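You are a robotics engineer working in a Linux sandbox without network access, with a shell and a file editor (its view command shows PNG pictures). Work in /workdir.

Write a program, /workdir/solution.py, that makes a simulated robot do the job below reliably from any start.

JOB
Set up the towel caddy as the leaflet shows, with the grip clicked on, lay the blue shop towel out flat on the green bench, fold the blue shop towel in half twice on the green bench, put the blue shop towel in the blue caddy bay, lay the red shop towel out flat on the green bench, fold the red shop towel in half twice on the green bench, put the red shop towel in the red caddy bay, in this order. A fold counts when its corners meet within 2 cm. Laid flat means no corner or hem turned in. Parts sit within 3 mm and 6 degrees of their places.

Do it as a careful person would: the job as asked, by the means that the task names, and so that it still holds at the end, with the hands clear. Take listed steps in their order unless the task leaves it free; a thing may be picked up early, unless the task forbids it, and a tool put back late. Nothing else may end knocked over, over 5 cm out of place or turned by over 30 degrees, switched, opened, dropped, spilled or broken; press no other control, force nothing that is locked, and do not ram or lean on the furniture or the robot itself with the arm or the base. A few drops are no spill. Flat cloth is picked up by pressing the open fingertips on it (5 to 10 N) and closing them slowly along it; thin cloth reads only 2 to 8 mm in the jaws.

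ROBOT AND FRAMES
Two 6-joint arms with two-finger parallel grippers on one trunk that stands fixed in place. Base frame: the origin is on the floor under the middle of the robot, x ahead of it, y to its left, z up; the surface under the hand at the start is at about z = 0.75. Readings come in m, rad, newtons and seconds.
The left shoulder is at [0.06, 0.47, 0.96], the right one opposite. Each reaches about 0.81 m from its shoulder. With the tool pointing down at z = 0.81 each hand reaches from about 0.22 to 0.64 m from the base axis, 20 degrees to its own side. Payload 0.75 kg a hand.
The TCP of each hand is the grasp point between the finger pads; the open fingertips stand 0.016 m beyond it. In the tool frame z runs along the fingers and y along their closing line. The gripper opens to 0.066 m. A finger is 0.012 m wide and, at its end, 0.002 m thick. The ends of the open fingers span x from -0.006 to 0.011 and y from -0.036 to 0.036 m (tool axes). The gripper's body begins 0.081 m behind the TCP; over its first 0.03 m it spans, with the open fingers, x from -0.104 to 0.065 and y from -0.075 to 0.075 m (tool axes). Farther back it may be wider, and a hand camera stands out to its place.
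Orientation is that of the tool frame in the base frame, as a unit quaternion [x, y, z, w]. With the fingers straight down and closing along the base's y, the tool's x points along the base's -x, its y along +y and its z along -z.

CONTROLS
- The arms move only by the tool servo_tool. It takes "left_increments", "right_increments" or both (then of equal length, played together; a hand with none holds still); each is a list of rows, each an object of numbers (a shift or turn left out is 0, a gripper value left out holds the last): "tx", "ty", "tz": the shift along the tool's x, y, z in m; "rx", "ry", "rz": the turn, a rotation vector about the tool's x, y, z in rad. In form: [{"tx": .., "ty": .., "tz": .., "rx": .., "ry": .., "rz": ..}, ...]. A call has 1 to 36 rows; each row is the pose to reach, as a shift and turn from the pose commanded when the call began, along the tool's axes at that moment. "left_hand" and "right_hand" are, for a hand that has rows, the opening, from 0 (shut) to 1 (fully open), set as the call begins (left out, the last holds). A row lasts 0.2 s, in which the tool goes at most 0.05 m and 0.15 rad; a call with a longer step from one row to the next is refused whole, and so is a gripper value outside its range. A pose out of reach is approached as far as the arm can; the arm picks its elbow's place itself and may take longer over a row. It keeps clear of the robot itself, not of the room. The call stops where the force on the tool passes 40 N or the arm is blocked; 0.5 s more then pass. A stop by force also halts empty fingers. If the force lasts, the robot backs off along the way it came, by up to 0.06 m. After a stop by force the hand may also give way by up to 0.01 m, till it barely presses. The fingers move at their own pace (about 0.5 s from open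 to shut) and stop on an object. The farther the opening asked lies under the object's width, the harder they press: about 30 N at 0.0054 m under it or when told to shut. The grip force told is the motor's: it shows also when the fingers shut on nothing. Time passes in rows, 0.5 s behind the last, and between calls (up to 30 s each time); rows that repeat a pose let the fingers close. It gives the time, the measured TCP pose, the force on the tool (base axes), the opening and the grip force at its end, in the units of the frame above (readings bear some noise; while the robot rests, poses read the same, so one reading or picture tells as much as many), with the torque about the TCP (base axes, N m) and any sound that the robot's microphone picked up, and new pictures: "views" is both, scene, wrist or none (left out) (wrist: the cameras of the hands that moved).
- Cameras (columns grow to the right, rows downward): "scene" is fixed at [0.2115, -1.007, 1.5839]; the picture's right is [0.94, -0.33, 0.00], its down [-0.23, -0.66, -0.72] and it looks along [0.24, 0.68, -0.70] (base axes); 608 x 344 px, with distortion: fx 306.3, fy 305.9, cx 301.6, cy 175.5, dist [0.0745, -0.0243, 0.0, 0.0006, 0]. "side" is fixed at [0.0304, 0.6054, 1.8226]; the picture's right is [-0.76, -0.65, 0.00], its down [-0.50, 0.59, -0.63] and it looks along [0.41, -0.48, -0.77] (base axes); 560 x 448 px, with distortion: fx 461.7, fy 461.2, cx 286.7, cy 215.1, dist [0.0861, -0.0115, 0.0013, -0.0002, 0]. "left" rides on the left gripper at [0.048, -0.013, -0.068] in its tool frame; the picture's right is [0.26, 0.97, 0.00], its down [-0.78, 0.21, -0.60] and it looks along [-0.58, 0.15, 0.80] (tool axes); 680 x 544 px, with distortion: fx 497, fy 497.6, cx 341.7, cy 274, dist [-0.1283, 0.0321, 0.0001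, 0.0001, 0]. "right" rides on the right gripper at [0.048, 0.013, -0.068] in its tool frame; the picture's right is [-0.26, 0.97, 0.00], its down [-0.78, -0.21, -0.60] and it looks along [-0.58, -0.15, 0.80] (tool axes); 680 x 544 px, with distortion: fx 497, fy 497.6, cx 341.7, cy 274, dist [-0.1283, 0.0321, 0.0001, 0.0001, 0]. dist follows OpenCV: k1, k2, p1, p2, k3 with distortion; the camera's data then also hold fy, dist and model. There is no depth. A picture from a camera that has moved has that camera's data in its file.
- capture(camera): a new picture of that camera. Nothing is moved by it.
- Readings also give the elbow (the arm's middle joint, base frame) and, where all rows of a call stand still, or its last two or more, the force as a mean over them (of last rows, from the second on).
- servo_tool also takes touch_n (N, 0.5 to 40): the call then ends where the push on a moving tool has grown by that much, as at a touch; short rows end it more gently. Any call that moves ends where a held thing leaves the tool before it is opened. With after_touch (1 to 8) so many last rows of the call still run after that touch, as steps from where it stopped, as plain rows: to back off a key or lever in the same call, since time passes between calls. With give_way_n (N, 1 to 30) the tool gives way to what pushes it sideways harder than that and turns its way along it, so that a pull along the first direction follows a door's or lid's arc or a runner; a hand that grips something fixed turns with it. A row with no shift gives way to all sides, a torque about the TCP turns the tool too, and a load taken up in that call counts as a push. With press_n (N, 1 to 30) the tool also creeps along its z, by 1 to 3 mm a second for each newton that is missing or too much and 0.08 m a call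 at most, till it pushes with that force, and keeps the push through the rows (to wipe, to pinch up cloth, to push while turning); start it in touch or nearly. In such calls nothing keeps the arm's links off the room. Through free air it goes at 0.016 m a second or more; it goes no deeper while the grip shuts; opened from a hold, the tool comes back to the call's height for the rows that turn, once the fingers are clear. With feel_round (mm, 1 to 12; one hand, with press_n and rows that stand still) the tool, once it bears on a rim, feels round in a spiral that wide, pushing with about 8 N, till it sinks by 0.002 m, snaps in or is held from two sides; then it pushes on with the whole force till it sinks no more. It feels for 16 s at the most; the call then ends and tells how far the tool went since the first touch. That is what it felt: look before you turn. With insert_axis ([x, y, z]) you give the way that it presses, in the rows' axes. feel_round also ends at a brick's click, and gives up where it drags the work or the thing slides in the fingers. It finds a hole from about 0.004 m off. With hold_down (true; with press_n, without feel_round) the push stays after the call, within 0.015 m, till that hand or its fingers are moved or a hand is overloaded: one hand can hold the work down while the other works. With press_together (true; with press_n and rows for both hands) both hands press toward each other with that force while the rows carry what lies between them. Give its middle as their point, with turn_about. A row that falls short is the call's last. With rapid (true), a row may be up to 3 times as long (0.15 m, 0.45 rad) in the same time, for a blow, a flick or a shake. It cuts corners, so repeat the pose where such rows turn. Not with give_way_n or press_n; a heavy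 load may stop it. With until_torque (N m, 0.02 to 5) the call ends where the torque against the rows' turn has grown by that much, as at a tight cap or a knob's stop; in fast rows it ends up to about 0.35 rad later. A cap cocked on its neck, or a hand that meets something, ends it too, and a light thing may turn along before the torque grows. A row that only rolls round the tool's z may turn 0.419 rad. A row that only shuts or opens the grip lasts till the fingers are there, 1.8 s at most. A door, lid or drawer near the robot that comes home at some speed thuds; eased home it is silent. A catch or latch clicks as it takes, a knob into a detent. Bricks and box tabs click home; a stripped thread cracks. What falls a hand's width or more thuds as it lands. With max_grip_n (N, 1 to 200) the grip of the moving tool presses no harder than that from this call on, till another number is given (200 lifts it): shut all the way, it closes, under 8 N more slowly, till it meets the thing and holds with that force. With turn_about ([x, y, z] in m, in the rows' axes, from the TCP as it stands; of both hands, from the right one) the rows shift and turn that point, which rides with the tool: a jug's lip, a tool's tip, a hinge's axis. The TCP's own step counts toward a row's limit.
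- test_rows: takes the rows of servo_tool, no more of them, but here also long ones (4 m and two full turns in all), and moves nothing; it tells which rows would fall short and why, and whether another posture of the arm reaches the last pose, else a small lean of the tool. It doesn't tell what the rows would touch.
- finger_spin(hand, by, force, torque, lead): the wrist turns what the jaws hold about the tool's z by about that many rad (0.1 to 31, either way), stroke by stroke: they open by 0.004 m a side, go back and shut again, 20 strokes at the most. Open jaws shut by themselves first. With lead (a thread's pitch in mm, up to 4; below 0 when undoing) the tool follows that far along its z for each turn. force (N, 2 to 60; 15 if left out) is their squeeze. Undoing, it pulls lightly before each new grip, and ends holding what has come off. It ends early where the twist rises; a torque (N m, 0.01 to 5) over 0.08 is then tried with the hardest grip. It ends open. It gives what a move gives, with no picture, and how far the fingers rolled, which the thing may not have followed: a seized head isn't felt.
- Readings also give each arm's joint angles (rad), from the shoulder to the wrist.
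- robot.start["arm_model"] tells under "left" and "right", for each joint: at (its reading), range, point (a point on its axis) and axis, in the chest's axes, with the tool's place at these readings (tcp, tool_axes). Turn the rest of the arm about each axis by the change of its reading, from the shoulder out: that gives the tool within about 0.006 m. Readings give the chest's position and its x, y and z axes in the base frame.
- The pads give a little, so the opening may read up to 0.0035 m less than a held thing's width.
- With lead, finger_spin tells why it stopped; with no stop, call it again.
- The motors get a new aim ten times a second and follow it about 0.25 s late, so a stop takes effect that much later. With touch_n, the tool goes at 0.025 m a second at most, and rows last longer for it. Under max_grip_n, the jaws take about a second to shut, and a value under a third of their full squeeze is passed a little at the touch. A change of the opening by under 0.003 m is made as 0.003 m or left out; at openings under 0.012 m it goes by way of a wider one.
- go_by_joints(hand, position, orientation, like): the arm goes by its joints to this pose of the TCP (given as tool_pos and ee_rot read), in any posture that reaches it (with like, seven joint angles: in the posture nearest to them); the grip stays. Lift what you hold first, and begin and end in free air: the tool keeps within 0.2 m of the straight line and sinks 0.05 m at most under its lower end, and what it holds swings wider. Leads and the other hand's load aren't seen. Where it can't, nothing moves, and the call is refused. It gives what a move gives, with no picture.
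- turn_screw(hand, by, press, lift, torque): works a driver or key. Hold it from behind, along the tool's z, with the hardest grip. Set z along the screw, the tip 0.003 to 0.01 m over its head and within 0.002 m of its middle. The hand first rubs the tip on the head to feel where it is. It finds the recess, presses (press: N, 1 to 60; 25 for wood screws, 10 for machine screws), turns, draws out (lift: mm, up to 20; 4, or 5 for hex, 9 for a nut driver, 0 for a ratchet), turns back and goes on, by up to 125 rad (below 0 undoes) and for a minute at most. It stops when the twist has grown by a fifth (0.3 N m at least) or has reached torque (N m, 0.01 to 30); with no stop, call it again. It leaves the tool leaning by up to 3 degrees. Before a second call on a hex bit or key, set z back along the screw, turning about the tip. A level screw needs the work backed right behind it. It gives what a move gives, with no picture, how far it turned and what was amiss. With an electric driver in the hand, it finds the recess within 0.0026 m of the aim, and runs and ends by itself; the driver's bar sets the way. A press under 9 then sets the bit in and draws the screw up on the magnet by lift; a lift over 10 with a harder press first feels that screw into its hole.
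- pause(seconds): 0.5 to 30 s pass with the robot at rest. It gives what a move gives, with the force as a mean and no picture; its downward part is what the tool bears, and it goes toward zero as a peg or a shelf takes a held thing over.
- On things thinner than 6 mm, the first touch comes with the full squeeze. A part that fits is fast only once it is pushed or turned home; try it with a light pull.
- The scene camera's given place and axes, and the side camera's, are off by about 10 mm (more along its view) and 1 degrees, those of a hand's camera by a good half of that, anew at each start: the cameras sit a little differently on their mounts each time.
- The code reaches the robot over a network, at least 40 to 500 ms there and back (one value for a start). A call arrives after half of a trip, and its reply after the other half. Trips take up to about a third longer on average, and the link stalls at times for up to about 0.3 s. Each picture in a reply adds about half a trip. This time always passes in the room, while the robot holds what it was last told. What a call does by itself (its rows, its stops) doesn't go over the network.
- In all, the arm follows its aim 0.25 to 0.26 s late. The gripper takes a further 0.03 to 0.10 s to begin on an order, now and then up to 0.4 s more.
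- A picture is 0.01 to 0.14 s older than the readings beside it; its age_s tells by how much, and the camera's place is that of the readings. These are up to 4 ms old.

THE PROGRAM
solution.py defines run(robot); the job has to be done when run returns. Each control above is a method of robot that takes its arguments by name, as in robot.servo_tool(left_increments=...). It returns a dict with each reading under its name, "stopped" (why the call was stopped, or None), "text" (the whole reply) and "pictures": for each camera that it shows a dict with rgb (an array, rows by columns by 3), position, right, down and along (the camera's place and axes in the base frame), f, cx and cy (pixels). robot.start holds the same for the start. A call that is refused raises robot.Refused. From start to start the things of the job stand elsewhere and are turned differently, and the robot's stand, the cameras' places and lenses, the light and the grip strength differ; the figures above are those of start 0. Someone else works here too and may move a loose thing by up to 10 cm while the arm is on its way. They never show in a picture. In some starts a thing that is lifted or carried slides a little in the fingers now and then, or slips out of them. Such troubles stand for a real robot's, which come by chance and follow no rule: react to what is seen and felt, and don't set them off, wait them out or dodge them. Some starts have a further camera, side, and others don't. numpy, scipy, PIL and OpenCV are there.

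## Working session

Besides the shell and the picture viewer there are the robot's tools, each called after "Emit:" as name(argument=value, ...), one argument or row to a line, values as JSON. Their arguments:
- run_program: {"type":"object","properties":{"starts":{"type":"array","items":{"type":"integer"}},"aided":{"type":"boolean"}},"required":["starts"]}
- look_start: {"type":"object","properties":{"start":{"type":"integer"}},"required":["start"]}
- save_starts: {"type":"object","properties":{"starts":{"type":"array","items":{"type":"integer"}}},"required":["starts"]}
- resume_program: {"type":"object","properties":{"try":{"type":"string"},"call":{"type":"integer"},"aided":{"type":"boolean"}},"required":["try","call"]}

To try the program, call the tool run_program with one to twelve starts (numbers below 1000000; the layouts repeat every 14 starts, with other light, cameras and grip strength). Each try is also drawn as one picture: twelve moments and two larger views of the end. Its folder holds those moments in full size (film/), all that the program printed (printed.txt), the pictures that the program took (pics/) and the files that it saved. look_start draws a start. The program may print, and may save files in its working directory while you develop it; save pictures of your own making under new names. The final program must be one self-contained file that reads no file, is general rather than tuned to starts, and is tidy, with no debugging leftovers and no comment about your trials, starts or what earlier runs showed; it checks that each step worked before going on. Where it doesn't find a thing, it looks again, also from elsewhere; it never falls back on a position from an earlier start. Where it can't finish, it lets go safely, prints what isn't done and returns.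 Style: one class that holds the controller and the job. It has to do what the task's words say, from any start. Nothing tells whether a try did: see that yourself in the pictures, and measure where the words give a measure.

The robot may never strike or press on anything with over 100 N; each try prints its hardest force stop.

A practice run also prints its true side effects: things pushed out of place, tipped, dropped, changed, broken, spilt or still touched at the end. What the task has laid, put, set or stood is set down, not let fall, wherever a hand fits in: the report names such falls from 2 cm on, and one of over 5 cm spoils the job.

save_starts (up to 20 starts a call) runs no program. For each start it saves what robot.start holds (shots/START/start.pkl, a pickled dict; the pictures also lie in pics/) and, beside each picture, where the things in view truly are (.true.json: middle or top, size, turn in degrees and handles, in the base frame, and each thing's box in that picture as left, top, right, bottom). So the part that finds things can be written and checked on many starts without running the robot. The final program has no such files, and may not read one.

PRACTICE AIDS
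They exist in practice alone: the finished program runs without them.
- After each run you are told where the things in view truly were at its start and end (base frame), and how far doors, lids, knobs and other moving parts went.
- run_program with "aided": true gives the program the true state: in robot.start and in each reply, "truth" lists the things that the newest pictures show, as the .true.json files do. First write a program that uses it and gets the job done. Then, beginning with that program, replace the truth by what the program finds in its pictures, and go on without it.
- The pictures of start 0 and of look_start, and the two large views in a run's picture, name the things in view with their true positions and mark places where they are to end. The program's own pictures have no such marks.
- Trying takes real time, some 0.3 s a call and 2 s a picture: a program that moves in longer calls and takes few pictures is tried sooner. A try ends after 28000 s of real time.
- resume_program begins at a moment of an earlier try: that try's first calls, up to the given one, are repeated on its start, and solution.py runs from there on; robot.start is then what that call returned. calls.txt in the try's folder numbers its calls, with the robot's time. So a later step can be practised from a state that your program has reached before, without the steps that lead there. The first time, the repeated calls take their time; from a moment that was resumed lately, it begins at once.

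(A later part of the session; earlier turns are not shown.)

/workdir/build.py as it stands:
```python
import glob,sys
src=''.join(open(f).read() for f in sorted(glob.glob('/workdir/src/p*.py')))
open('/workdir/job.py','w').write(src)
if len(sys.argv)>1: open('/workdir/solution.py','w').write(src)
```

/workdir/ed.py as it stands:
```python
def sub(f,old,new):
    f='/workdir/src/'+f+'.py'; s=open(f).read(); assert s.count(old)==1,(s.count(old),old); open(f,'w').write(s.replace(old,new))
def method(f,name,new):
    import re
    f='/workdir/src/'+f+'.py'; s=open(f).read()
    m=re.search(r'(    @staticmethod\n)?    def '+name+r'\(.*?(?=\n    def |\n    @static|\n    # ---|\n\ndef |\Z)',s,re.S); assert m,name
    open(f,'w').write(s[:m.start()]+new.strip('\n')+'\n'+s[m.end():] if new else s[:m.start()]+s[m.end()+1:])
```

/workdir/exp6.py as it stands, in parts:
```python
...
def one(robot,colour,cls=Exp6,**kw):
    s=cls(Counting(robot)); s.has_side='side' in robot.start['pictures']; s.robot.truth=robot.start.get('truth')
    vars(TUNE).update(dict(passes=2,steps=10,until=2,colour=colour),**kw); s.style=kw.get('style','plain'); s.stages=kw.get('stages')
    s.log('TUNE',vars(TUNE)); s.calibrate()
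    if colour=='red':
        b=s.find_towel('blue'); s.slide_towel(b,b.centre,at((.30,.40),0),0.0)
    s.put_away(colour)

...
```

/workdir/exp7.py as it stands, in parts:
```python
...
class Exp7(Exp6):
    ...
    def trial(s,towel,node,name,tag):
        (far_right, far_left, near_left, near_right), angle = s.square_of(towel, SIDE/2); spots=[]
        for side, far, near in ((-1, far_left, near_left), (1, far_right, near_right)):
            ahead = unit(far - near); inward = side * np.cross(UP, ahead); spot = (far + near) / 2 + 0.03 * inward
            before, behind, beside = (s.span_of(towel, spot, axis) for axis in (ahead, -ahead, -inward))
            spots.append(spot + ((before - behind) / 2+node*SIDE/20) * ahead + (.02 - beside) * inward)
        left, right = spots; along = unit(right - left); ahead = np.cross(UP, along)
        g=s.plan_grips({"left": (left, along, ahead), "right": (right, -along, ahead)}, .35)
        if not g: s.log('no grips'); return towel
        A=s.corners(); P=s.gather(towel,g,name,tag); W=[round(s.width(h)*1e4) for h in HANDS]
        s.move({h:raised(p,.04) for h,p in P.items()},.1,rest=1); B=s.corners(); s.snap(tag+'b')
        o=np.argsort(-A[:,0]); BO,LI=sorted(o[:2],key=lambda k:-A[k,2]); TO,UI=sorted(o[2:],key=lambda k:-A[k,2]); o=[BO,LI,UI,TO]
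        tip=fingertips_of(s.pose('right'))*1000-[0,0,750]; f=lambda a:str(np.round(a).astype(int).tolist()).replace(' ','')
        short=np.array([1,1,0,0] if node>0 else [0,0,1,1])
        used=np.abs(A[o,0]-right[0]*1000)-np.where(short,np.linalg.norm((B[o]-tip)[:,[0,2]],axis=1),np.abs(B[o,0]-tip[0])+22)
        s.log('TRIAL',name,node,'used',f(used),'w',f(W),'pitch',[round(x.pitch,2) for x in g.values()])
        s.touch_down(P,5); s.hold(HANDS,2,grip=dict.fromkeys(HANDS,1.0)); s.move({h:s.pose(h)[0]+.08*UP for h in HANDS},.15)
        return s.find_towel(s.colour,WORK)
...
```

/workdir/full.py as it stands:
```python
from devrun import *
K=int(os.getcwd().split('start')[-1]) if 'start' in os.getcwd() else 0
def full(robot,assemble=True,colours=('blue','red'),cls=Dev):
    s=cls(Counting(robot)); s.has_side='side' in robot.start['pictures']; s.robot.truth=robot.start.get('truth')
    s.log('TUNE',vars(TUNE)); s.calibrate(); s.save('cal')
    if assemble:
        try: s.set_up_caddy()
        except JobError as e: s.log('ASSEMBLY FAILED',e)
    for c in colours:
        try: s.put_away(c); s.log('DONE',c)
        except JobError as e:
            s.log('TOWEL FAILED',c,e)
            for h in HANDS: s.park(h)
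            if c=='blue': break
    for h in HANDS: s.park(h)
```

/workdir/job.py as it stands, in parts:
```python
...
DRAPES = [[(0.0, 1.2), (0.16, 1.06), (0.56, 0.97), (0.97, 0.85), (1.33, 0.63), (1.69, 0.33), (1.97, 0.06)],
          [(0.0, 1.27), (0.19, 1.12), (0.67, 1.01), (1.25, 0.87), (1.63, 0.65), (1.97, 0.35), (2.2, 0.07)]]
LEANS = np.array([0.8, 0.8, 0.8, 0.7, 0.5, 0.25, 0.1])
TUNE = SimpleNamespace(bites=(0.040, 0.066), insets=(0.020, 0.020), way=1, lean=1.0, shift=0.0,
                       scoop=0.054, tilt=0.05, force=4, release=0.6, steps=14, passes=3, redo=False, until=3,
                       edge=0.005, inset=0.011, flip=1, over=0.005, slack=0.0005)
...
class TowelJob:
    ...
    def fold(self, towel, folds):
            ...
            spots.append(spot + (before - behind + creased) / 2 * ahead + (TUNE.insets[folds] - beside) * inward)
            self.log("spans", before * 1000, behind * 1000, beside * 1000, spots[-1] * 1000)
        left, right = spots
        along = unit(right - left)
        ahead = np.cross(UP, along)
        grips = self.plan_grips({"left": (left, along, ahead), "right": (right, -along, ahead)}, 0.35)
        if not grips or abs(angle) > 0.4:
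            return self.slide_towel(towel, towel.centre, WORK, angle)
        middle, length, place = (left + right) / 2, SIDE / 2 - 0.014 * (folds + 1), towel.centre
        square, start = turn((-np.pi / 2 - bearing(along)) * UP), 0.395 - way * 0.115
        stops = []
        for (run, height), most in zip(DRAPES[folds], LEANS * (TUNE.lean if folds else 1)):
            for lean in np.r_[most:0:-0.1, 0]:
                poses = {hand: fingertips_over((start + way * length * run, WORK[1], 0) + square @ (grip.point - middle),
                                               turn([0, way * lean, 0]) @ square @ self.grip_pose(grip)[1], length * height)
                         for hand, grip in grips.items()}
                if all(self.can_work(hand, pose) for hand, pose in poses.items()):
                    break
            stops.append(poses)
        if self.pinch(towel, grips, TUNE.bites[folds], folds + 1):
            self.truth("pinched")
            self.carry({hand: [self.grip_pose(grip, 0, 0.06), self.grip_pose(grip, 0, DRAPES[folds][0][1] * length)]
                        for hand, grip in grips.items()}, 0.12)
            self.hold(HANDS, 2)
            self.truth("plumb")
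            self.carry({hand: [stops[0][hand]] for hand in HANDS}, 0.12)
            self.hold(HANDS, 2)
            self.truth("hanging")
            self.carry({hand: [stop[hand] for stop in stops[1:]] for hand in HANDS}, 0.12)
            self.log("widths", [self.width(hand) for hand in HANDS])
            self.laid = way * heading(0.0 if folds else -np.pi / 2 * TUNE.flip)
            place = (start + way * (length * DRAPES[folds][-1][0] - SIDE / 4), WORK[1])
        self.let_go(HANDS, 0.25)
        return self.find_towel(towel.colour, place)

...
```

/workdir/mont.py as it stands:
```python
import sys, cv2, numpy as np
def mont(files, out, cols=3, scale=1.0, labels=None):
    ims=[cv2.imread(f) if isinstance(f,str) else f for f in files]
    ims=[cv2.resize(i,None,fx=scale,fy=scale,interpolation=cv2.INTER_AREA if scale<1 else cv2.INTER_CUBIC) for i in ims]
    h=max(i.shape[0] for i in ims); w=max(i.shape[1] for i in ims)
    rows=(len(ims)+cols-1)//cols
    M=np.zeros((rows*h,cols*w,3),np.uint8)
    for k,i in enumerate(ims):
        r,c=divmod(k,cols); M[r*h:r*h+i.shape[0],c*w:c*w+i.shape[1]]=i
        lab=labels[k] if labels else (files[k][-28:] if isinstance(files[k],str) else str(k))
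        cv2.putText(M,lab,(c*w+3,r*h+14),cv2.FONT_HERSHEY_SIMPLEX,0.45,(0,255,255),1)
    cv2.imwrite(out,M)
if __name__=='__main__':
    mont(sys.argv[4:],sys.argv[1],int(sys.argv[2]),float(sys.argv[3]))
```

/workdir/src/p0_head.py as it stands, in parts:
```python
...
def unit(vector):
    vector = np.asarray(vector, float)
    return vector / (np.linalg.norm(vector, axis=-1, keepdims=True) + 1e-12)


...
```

```bash
cd /workdir && ls runs | tail -14; cat wm.py; cat devrun.py | head -90
```

```text
064_start110
065_start110
066_start113
066_start114
066_start115
066_start116
066_start117
066_start118
066_start119
066_start120
066_start121
066_start122
066_start123
066_start124
# wm.py RUN starts tags [crop]
import sys,glob,cv2,numpy as np
from mont import mont
run,starts,tags=sys.argv[1],sys.argv[2].split(','),sys.argv[3].split(','); F=[];L=[]
x0,x1,y0,y1=map(int,sys.argv[4].split(',')) if len(sys.argv)>4 else (0,680,0,544)
for k in starts:
    for t in tags:
        f=glob.glob(f'runs/{run}_start{k}/w_*_{t}_r.png'); im=cv2.imread(f[0]) if f else np.zeros((544,680,3),np.uint8)
        im=im[y0:y1,x0:x1].astype(float); g=im.max(2); im=np.clip(255*(im/np.percentile(g,97))**.9,0,255).astype(np.uint8)
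        F.append(im); L.append(k+' '+t)
cols=int(sys.argv[5]) if len(sys.argv)>5 else len(tags)
mont(F,'v/a.png',cols,min(1.5,1560/cols/(x1-x0)),L)
import sys,pickle,time,os; sys.path.insert(0,'/workdir')
from job import *
del run
import job
np.set_printoptions(linewidth=200,suppress=True,precision=4,legacy='1.25')
r=np.radians
SKIP=('left_','right_','chest','time_s','stops so','left joints allow','right joints allow')
class Counting:
    """robot proxy that counts calls"""
    def __init__(s,robot,n=0): s._r=robot; s.n=n; s.start=robot.start; s.Refused=robot.Refused; s.truth=None; s.t=0
    def __getattr__(s,k):
        f=getattr(s._r,k)
        def g(*a,**kw):
            s.n+=1; o=f(*a,**kw)
            if o.get('truth'): s.truth=o['truth']
            s.t=o.get('time_s',s.t)
            odd=[l[:400] for l in o.get('text','').split('\n') if l and not l.startswith(SKIP)]
            if odd and k not in ('capture','test_rows'): print(f'[{s.n}] TEXT',odd,file=open('log.txt','a'))
            return o
        return g
def tidy(x):
    if isinstance(x,np.ndarray): return tidy(x.tolist())
    if isinstance(x,(list,tuple)): return [tidy(y) for y in x]
    if isinstance(x,dict): return {k:tidy(y) for k,y in x.items()}
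    if isinstance(x,(float,np.floating)): return float(f'{x:.3g}') if abs(x)<1 and abs(x)>=5e-4 else round(float(x),1)
    return x
class Dev(TowelJob):
    def log(s,*a):
        with open('log.txt','a') as f: print(f'[{s.robot.n} {s.robot.t:.0f}s]',*map(tidy,a),file=f)
    def save(s,name):
        d={k:v for k,v in s.__dict__.items() if k not in ('robot','state')}
        pickle.dump((d,s.robot.n),open(name+'.pkl','wb')); s.log('saved',name,'call',s.robot.n,time.strftime('%H:%M:%S'))
    @classmethod
    def load(c,robot,f):
        d,n=pickle.load(open(f,'rb')); s=c.__new__(c); s.chance=np.random.default_rng(0); s.__dict__.update(d); s.robot=Counting(robot,n); s.state=robot.start; return s
    def follow(s,paths,*a,**k):
        o=super().follow(paths,*a,**k)
        m={h:gap(p[-1],s.pose(h)) for h,p in paths.items()}
        if o or any(np.abs(x[:3]).max()>.005 for x in m.values()): s.log('MISS',o,{h:(x[:3]*1000).round().tolist() for h,x in m.items()})
        return o
    def rel(s,pose):
        p=compose(invert(s.caddy),pose); return (p[0]*1000).round(1).tolist(),np.degrees(turn_of(p[1])).round(1).tolist()
    def txt(s): return txt(s)
    def seen(s,towel,views):
        t=s.robot.truth and s.true(towel.colour+' shop towel'); q=s.quad_of(towel)
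        s.log('SEEN',towel.colour,'area',towel.area/SIDE**2,'sides',(q.sides*1000).round().astype(int),'curl',(q.curls*1000).round().astype(int),'bend',(q.bends*1000).round().astype(int),
              'TRUE',t and ((np.array(t['own_corners'])*1000-[0,0,750]).round().astype(int),t['lies_open'],t['top_z'],'maxd',round(1000*max(np.linalg.norm(np.subtract(a,b)) for a in t['own_corners'] for b in t['own_corners']))))
        cv2.imwrite(f'o_{s.robot.n:03d}.png',draw_towel(s,towel,views,t)); return towel
    def truth(s,tag):
        if not s.robot.truth: return
        s.robot.capture(camera='side' if s.has_side else 'scene')
        c=getattr(s,'colour','blue'); t=s.true(c+' shop towel')
        if t:
            C=np.array(t['own_corners'])*1000-[0,0,750]
            s.log('TRUE',tag,C.round().astype(int),t['lies_open'],t['top_z'],'maxd',round(max(np.linalg.norm(a-b) for a in C for b in C)))
    has_side=False
    def find_towel(s,c,*a): s.colour=c; return super().find_towel(c,*a)
    def mark(s,part): s.save(getattr(part,'name',part).replace(' ','_'))
    def look(s,hand):
        v=super().look(hand); os.makedirs('views',exist_ok=True)
        pickle.dump((strip(v),s.caddy,getattr(s,'held',None),s.robot.truth),open(f'views/{s.robot.n:03d}.pkl','wb')); return v
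    def true(s,name):
        T=s.robot.truth; T=T['things'] if isinstance(T,dict) else T
        for t in T:
            if t['name']==name: return t
import traceback
def guarded(f):
    def run(robot):
        try: f(robot)
        except Exception:
            open('log.txt','a').write(traceback.format_exc()); print('FAILED see log')
    return run
def tw(s,c='blue',cam='side'):
    o=s.robot.capture(camera=cam); t=s.true(c+' shop towel')
    s.log(c,t and (t['own_corners'],t['lies_open'],t['top_z'])); return t
def tip_pose(point,R,h=0.0):
    return (at(point,h)-R@[0.0039,0,0.0155],R)
def pinch(s,grips,opening=0.5,force=7,**kw):
    s.move({h:(p[0]+0.03*UP,p[1]) for h,p in grips.items()},grip={h:opening for h in grips})
    paths={h:[(p[0]+z*UP,p[1]) for z in (0.018,0.008,0.002,0,0,0,0)] for h,p in grips.items()}
    s.follow(paths,forces={h:np.outer([0,0,0,.4,.8,1,1],-force*UP) for h in grips})
    for h in grips: s.log(h,'pressed',gap(grips[h],s.pose(h))*1000,s.state[h+'_contact_force'])
    s.hold(list(grips),1,grip={h:0 for h in grips},**kw)
    for h in grips: s.log(h,'shut',gap(grips[h],s.pose(h))*1000,s.width(h),s.state[h+'_gripper_force'])
def ortho(views,centre,half=0.24,step=0.0008,h=0.001):
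    G=grid(np.array(centre[:2])-half,np.array(centre[:2])+half,step,h); acc=0; w=0
    for v in views:
        px=pixels_of(v,G); m=(sample(v.masks['seen'],px)>0.99)*(1.0 if v is views[0] else 1e-3)+1e-7; acc=acc+sample(v.rgb,px)*m[...,None]; w=w+m
    return np.ascontiguousarray(np.clip(acc/w[...,None],0,255).astype(np.uint8)[::-1,::-1,::-1])
def snap(s,hand,centre,c='blue',d=0.42,half=0.24,two=False):
```

```bash
cd /workdir && for d in runs/066*; do echo $d $(grep -h "TRIAL\|RECIPE" $d/log.txt | sed 's/^\[[^]]*\]//; s/pitch.*//' | tr '\n' ' '); done; python3 wm.py 066 113,114,115,116,117,118,119,120,121,122,123,124 fb 140,540,100,544 4
```

```text
runs/066_start113 TRIAL two 5 used [21,21,13,13] w [36,45] TRIAL narrow -5 used [0,-2,0,13] w [45,63] RECIPE part
runs/066_start114 TRIAL soft 5 used [28,26,21,21] w [50,48] TRIAL fast -5 used [12,8,21,26] w [43,38] RECIPE two
runs/066_start115 TRIAL narrow 5 used [16,12,1,1] w [35,37] TRIAL part -5 used [12,12,28,23] w [50,46] RECIPE soft
runs/066_start116 TRIAL fast 5 used [25,22,15,15] w [35,39] TRIAL two -5 used [13,2,23,23] w [55,39] RECIPE narrow
runs/066_start117 TRIAL part 5 used [25,25,13,13] w [50,62] TRIAL soft -5 used [16,15,20,25] w [34,59] RECIPE fast
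runs/066_start118 TRIAL two 5 used [21,20,27,29] w [36,64] TRIAL narrow -5 used [3,-18,19,19] w [51,72] RECIPE part
runs/066_start119 TRIAL soft 5 used [23,21,13,14] w [32,38] TRIAL fast -5 used [-12,-12,26,25] w [35,38] RECIPE two
runs/066_start120 TRIAL two 5 used [27,32,19,24] w [39,72] TRIAL narrow -5 used [-19,-19,8,5] w [66,78] RECIPE part
runs/066_start121 TRIAL soft 5 used [24,27,14,15] w [36,45] TRIAL fast -5 used [12,11,28,28] w [36,96] RECIPE two
runs/066_start122 TRIAL narrow 5 used [11,11,-1,-1] w [72,80] TRIAL part -5 used [16,15,23,24] w [56,64] RECIPE soft
runs/066_start123 TRIAL fast 5 used [23,24,16,16] w [32,43] TRIAL two -5 used [14,12,24,24] w [47,50] RECIPE narrow
runs/066_start124 TRIAL part 5 used [28,27,18,18] w [36,48] TRIAL soft -5 used [-18,10,25,25] w [36,73] RECIPE fast
```

View /workdir/v/a.png

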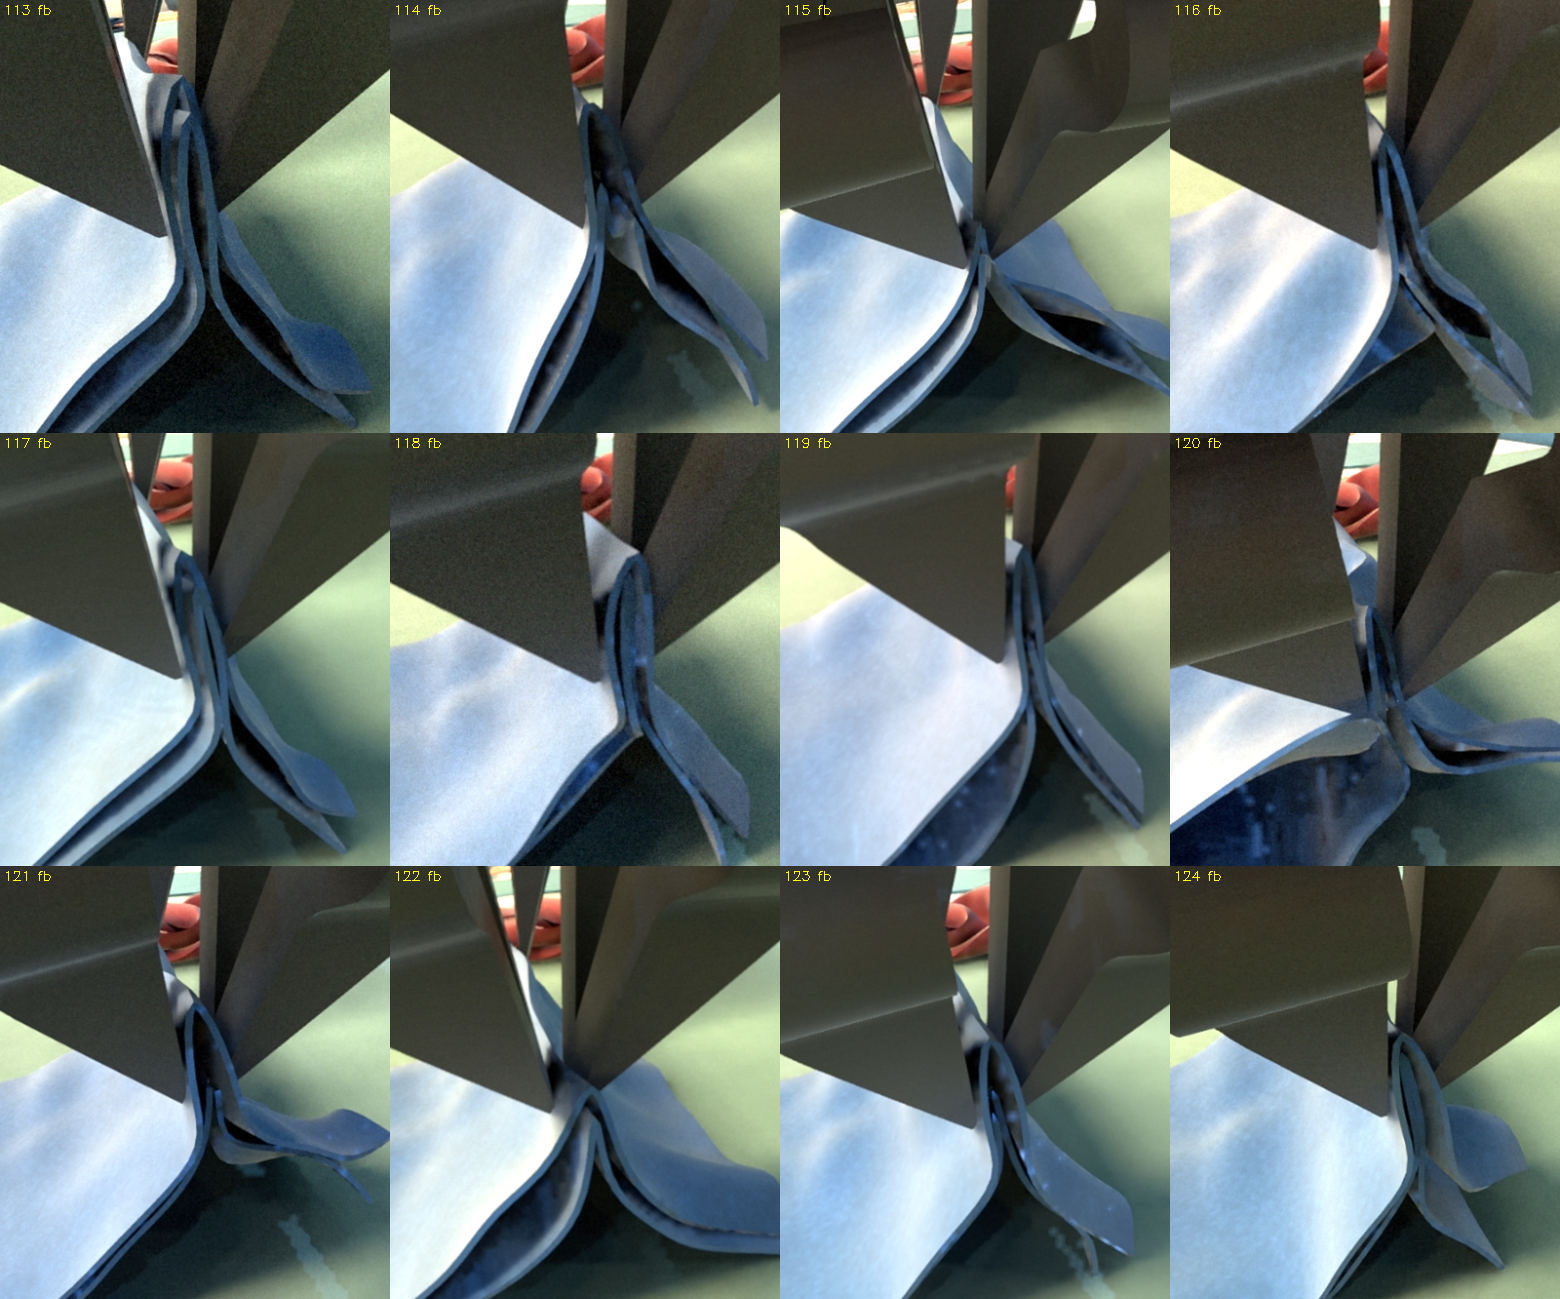

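```bash
cd /workdir && cat > /tmp/e.py <<'E'
from ed import *
sub('p7_towel','SIDE / 2 - 0.014 * (folds + 1), towel.centre','SIDE / 2 - 0.014 * (wide + 1), towel.centre')
sub('p7_towel','        left, right = spots\n        along = unit(right - left)','        left, right = spots\n        wide = int(TUNE.bites[folds] > 0.05)\n        along = unit(right - left)')
sub('p7_towel','zip(DRAPES[folds], LEANS','zip(DRAPES[wide], LEANS')
sub('p7_towel','DRAPES[folds][0][1] * length','DRAPES[wide][0][1] * length')
sub('p7_towel','length * DRAPES[folds][-1][0]','length * DRAPES[wide][-1][0]')
E
PYTHONPATH=. python3 /tmp/e.py && python3 build.py && cat > solution.py <<'E'
import sys; sys.path.insert(0,'/workdir')
from exp6 import *
@guarded
def run(robot):
    one(robot,'blue',bites=(0.040,[0.028,0.032,0.036][K%3]))
E
```

```text
(no output)
```

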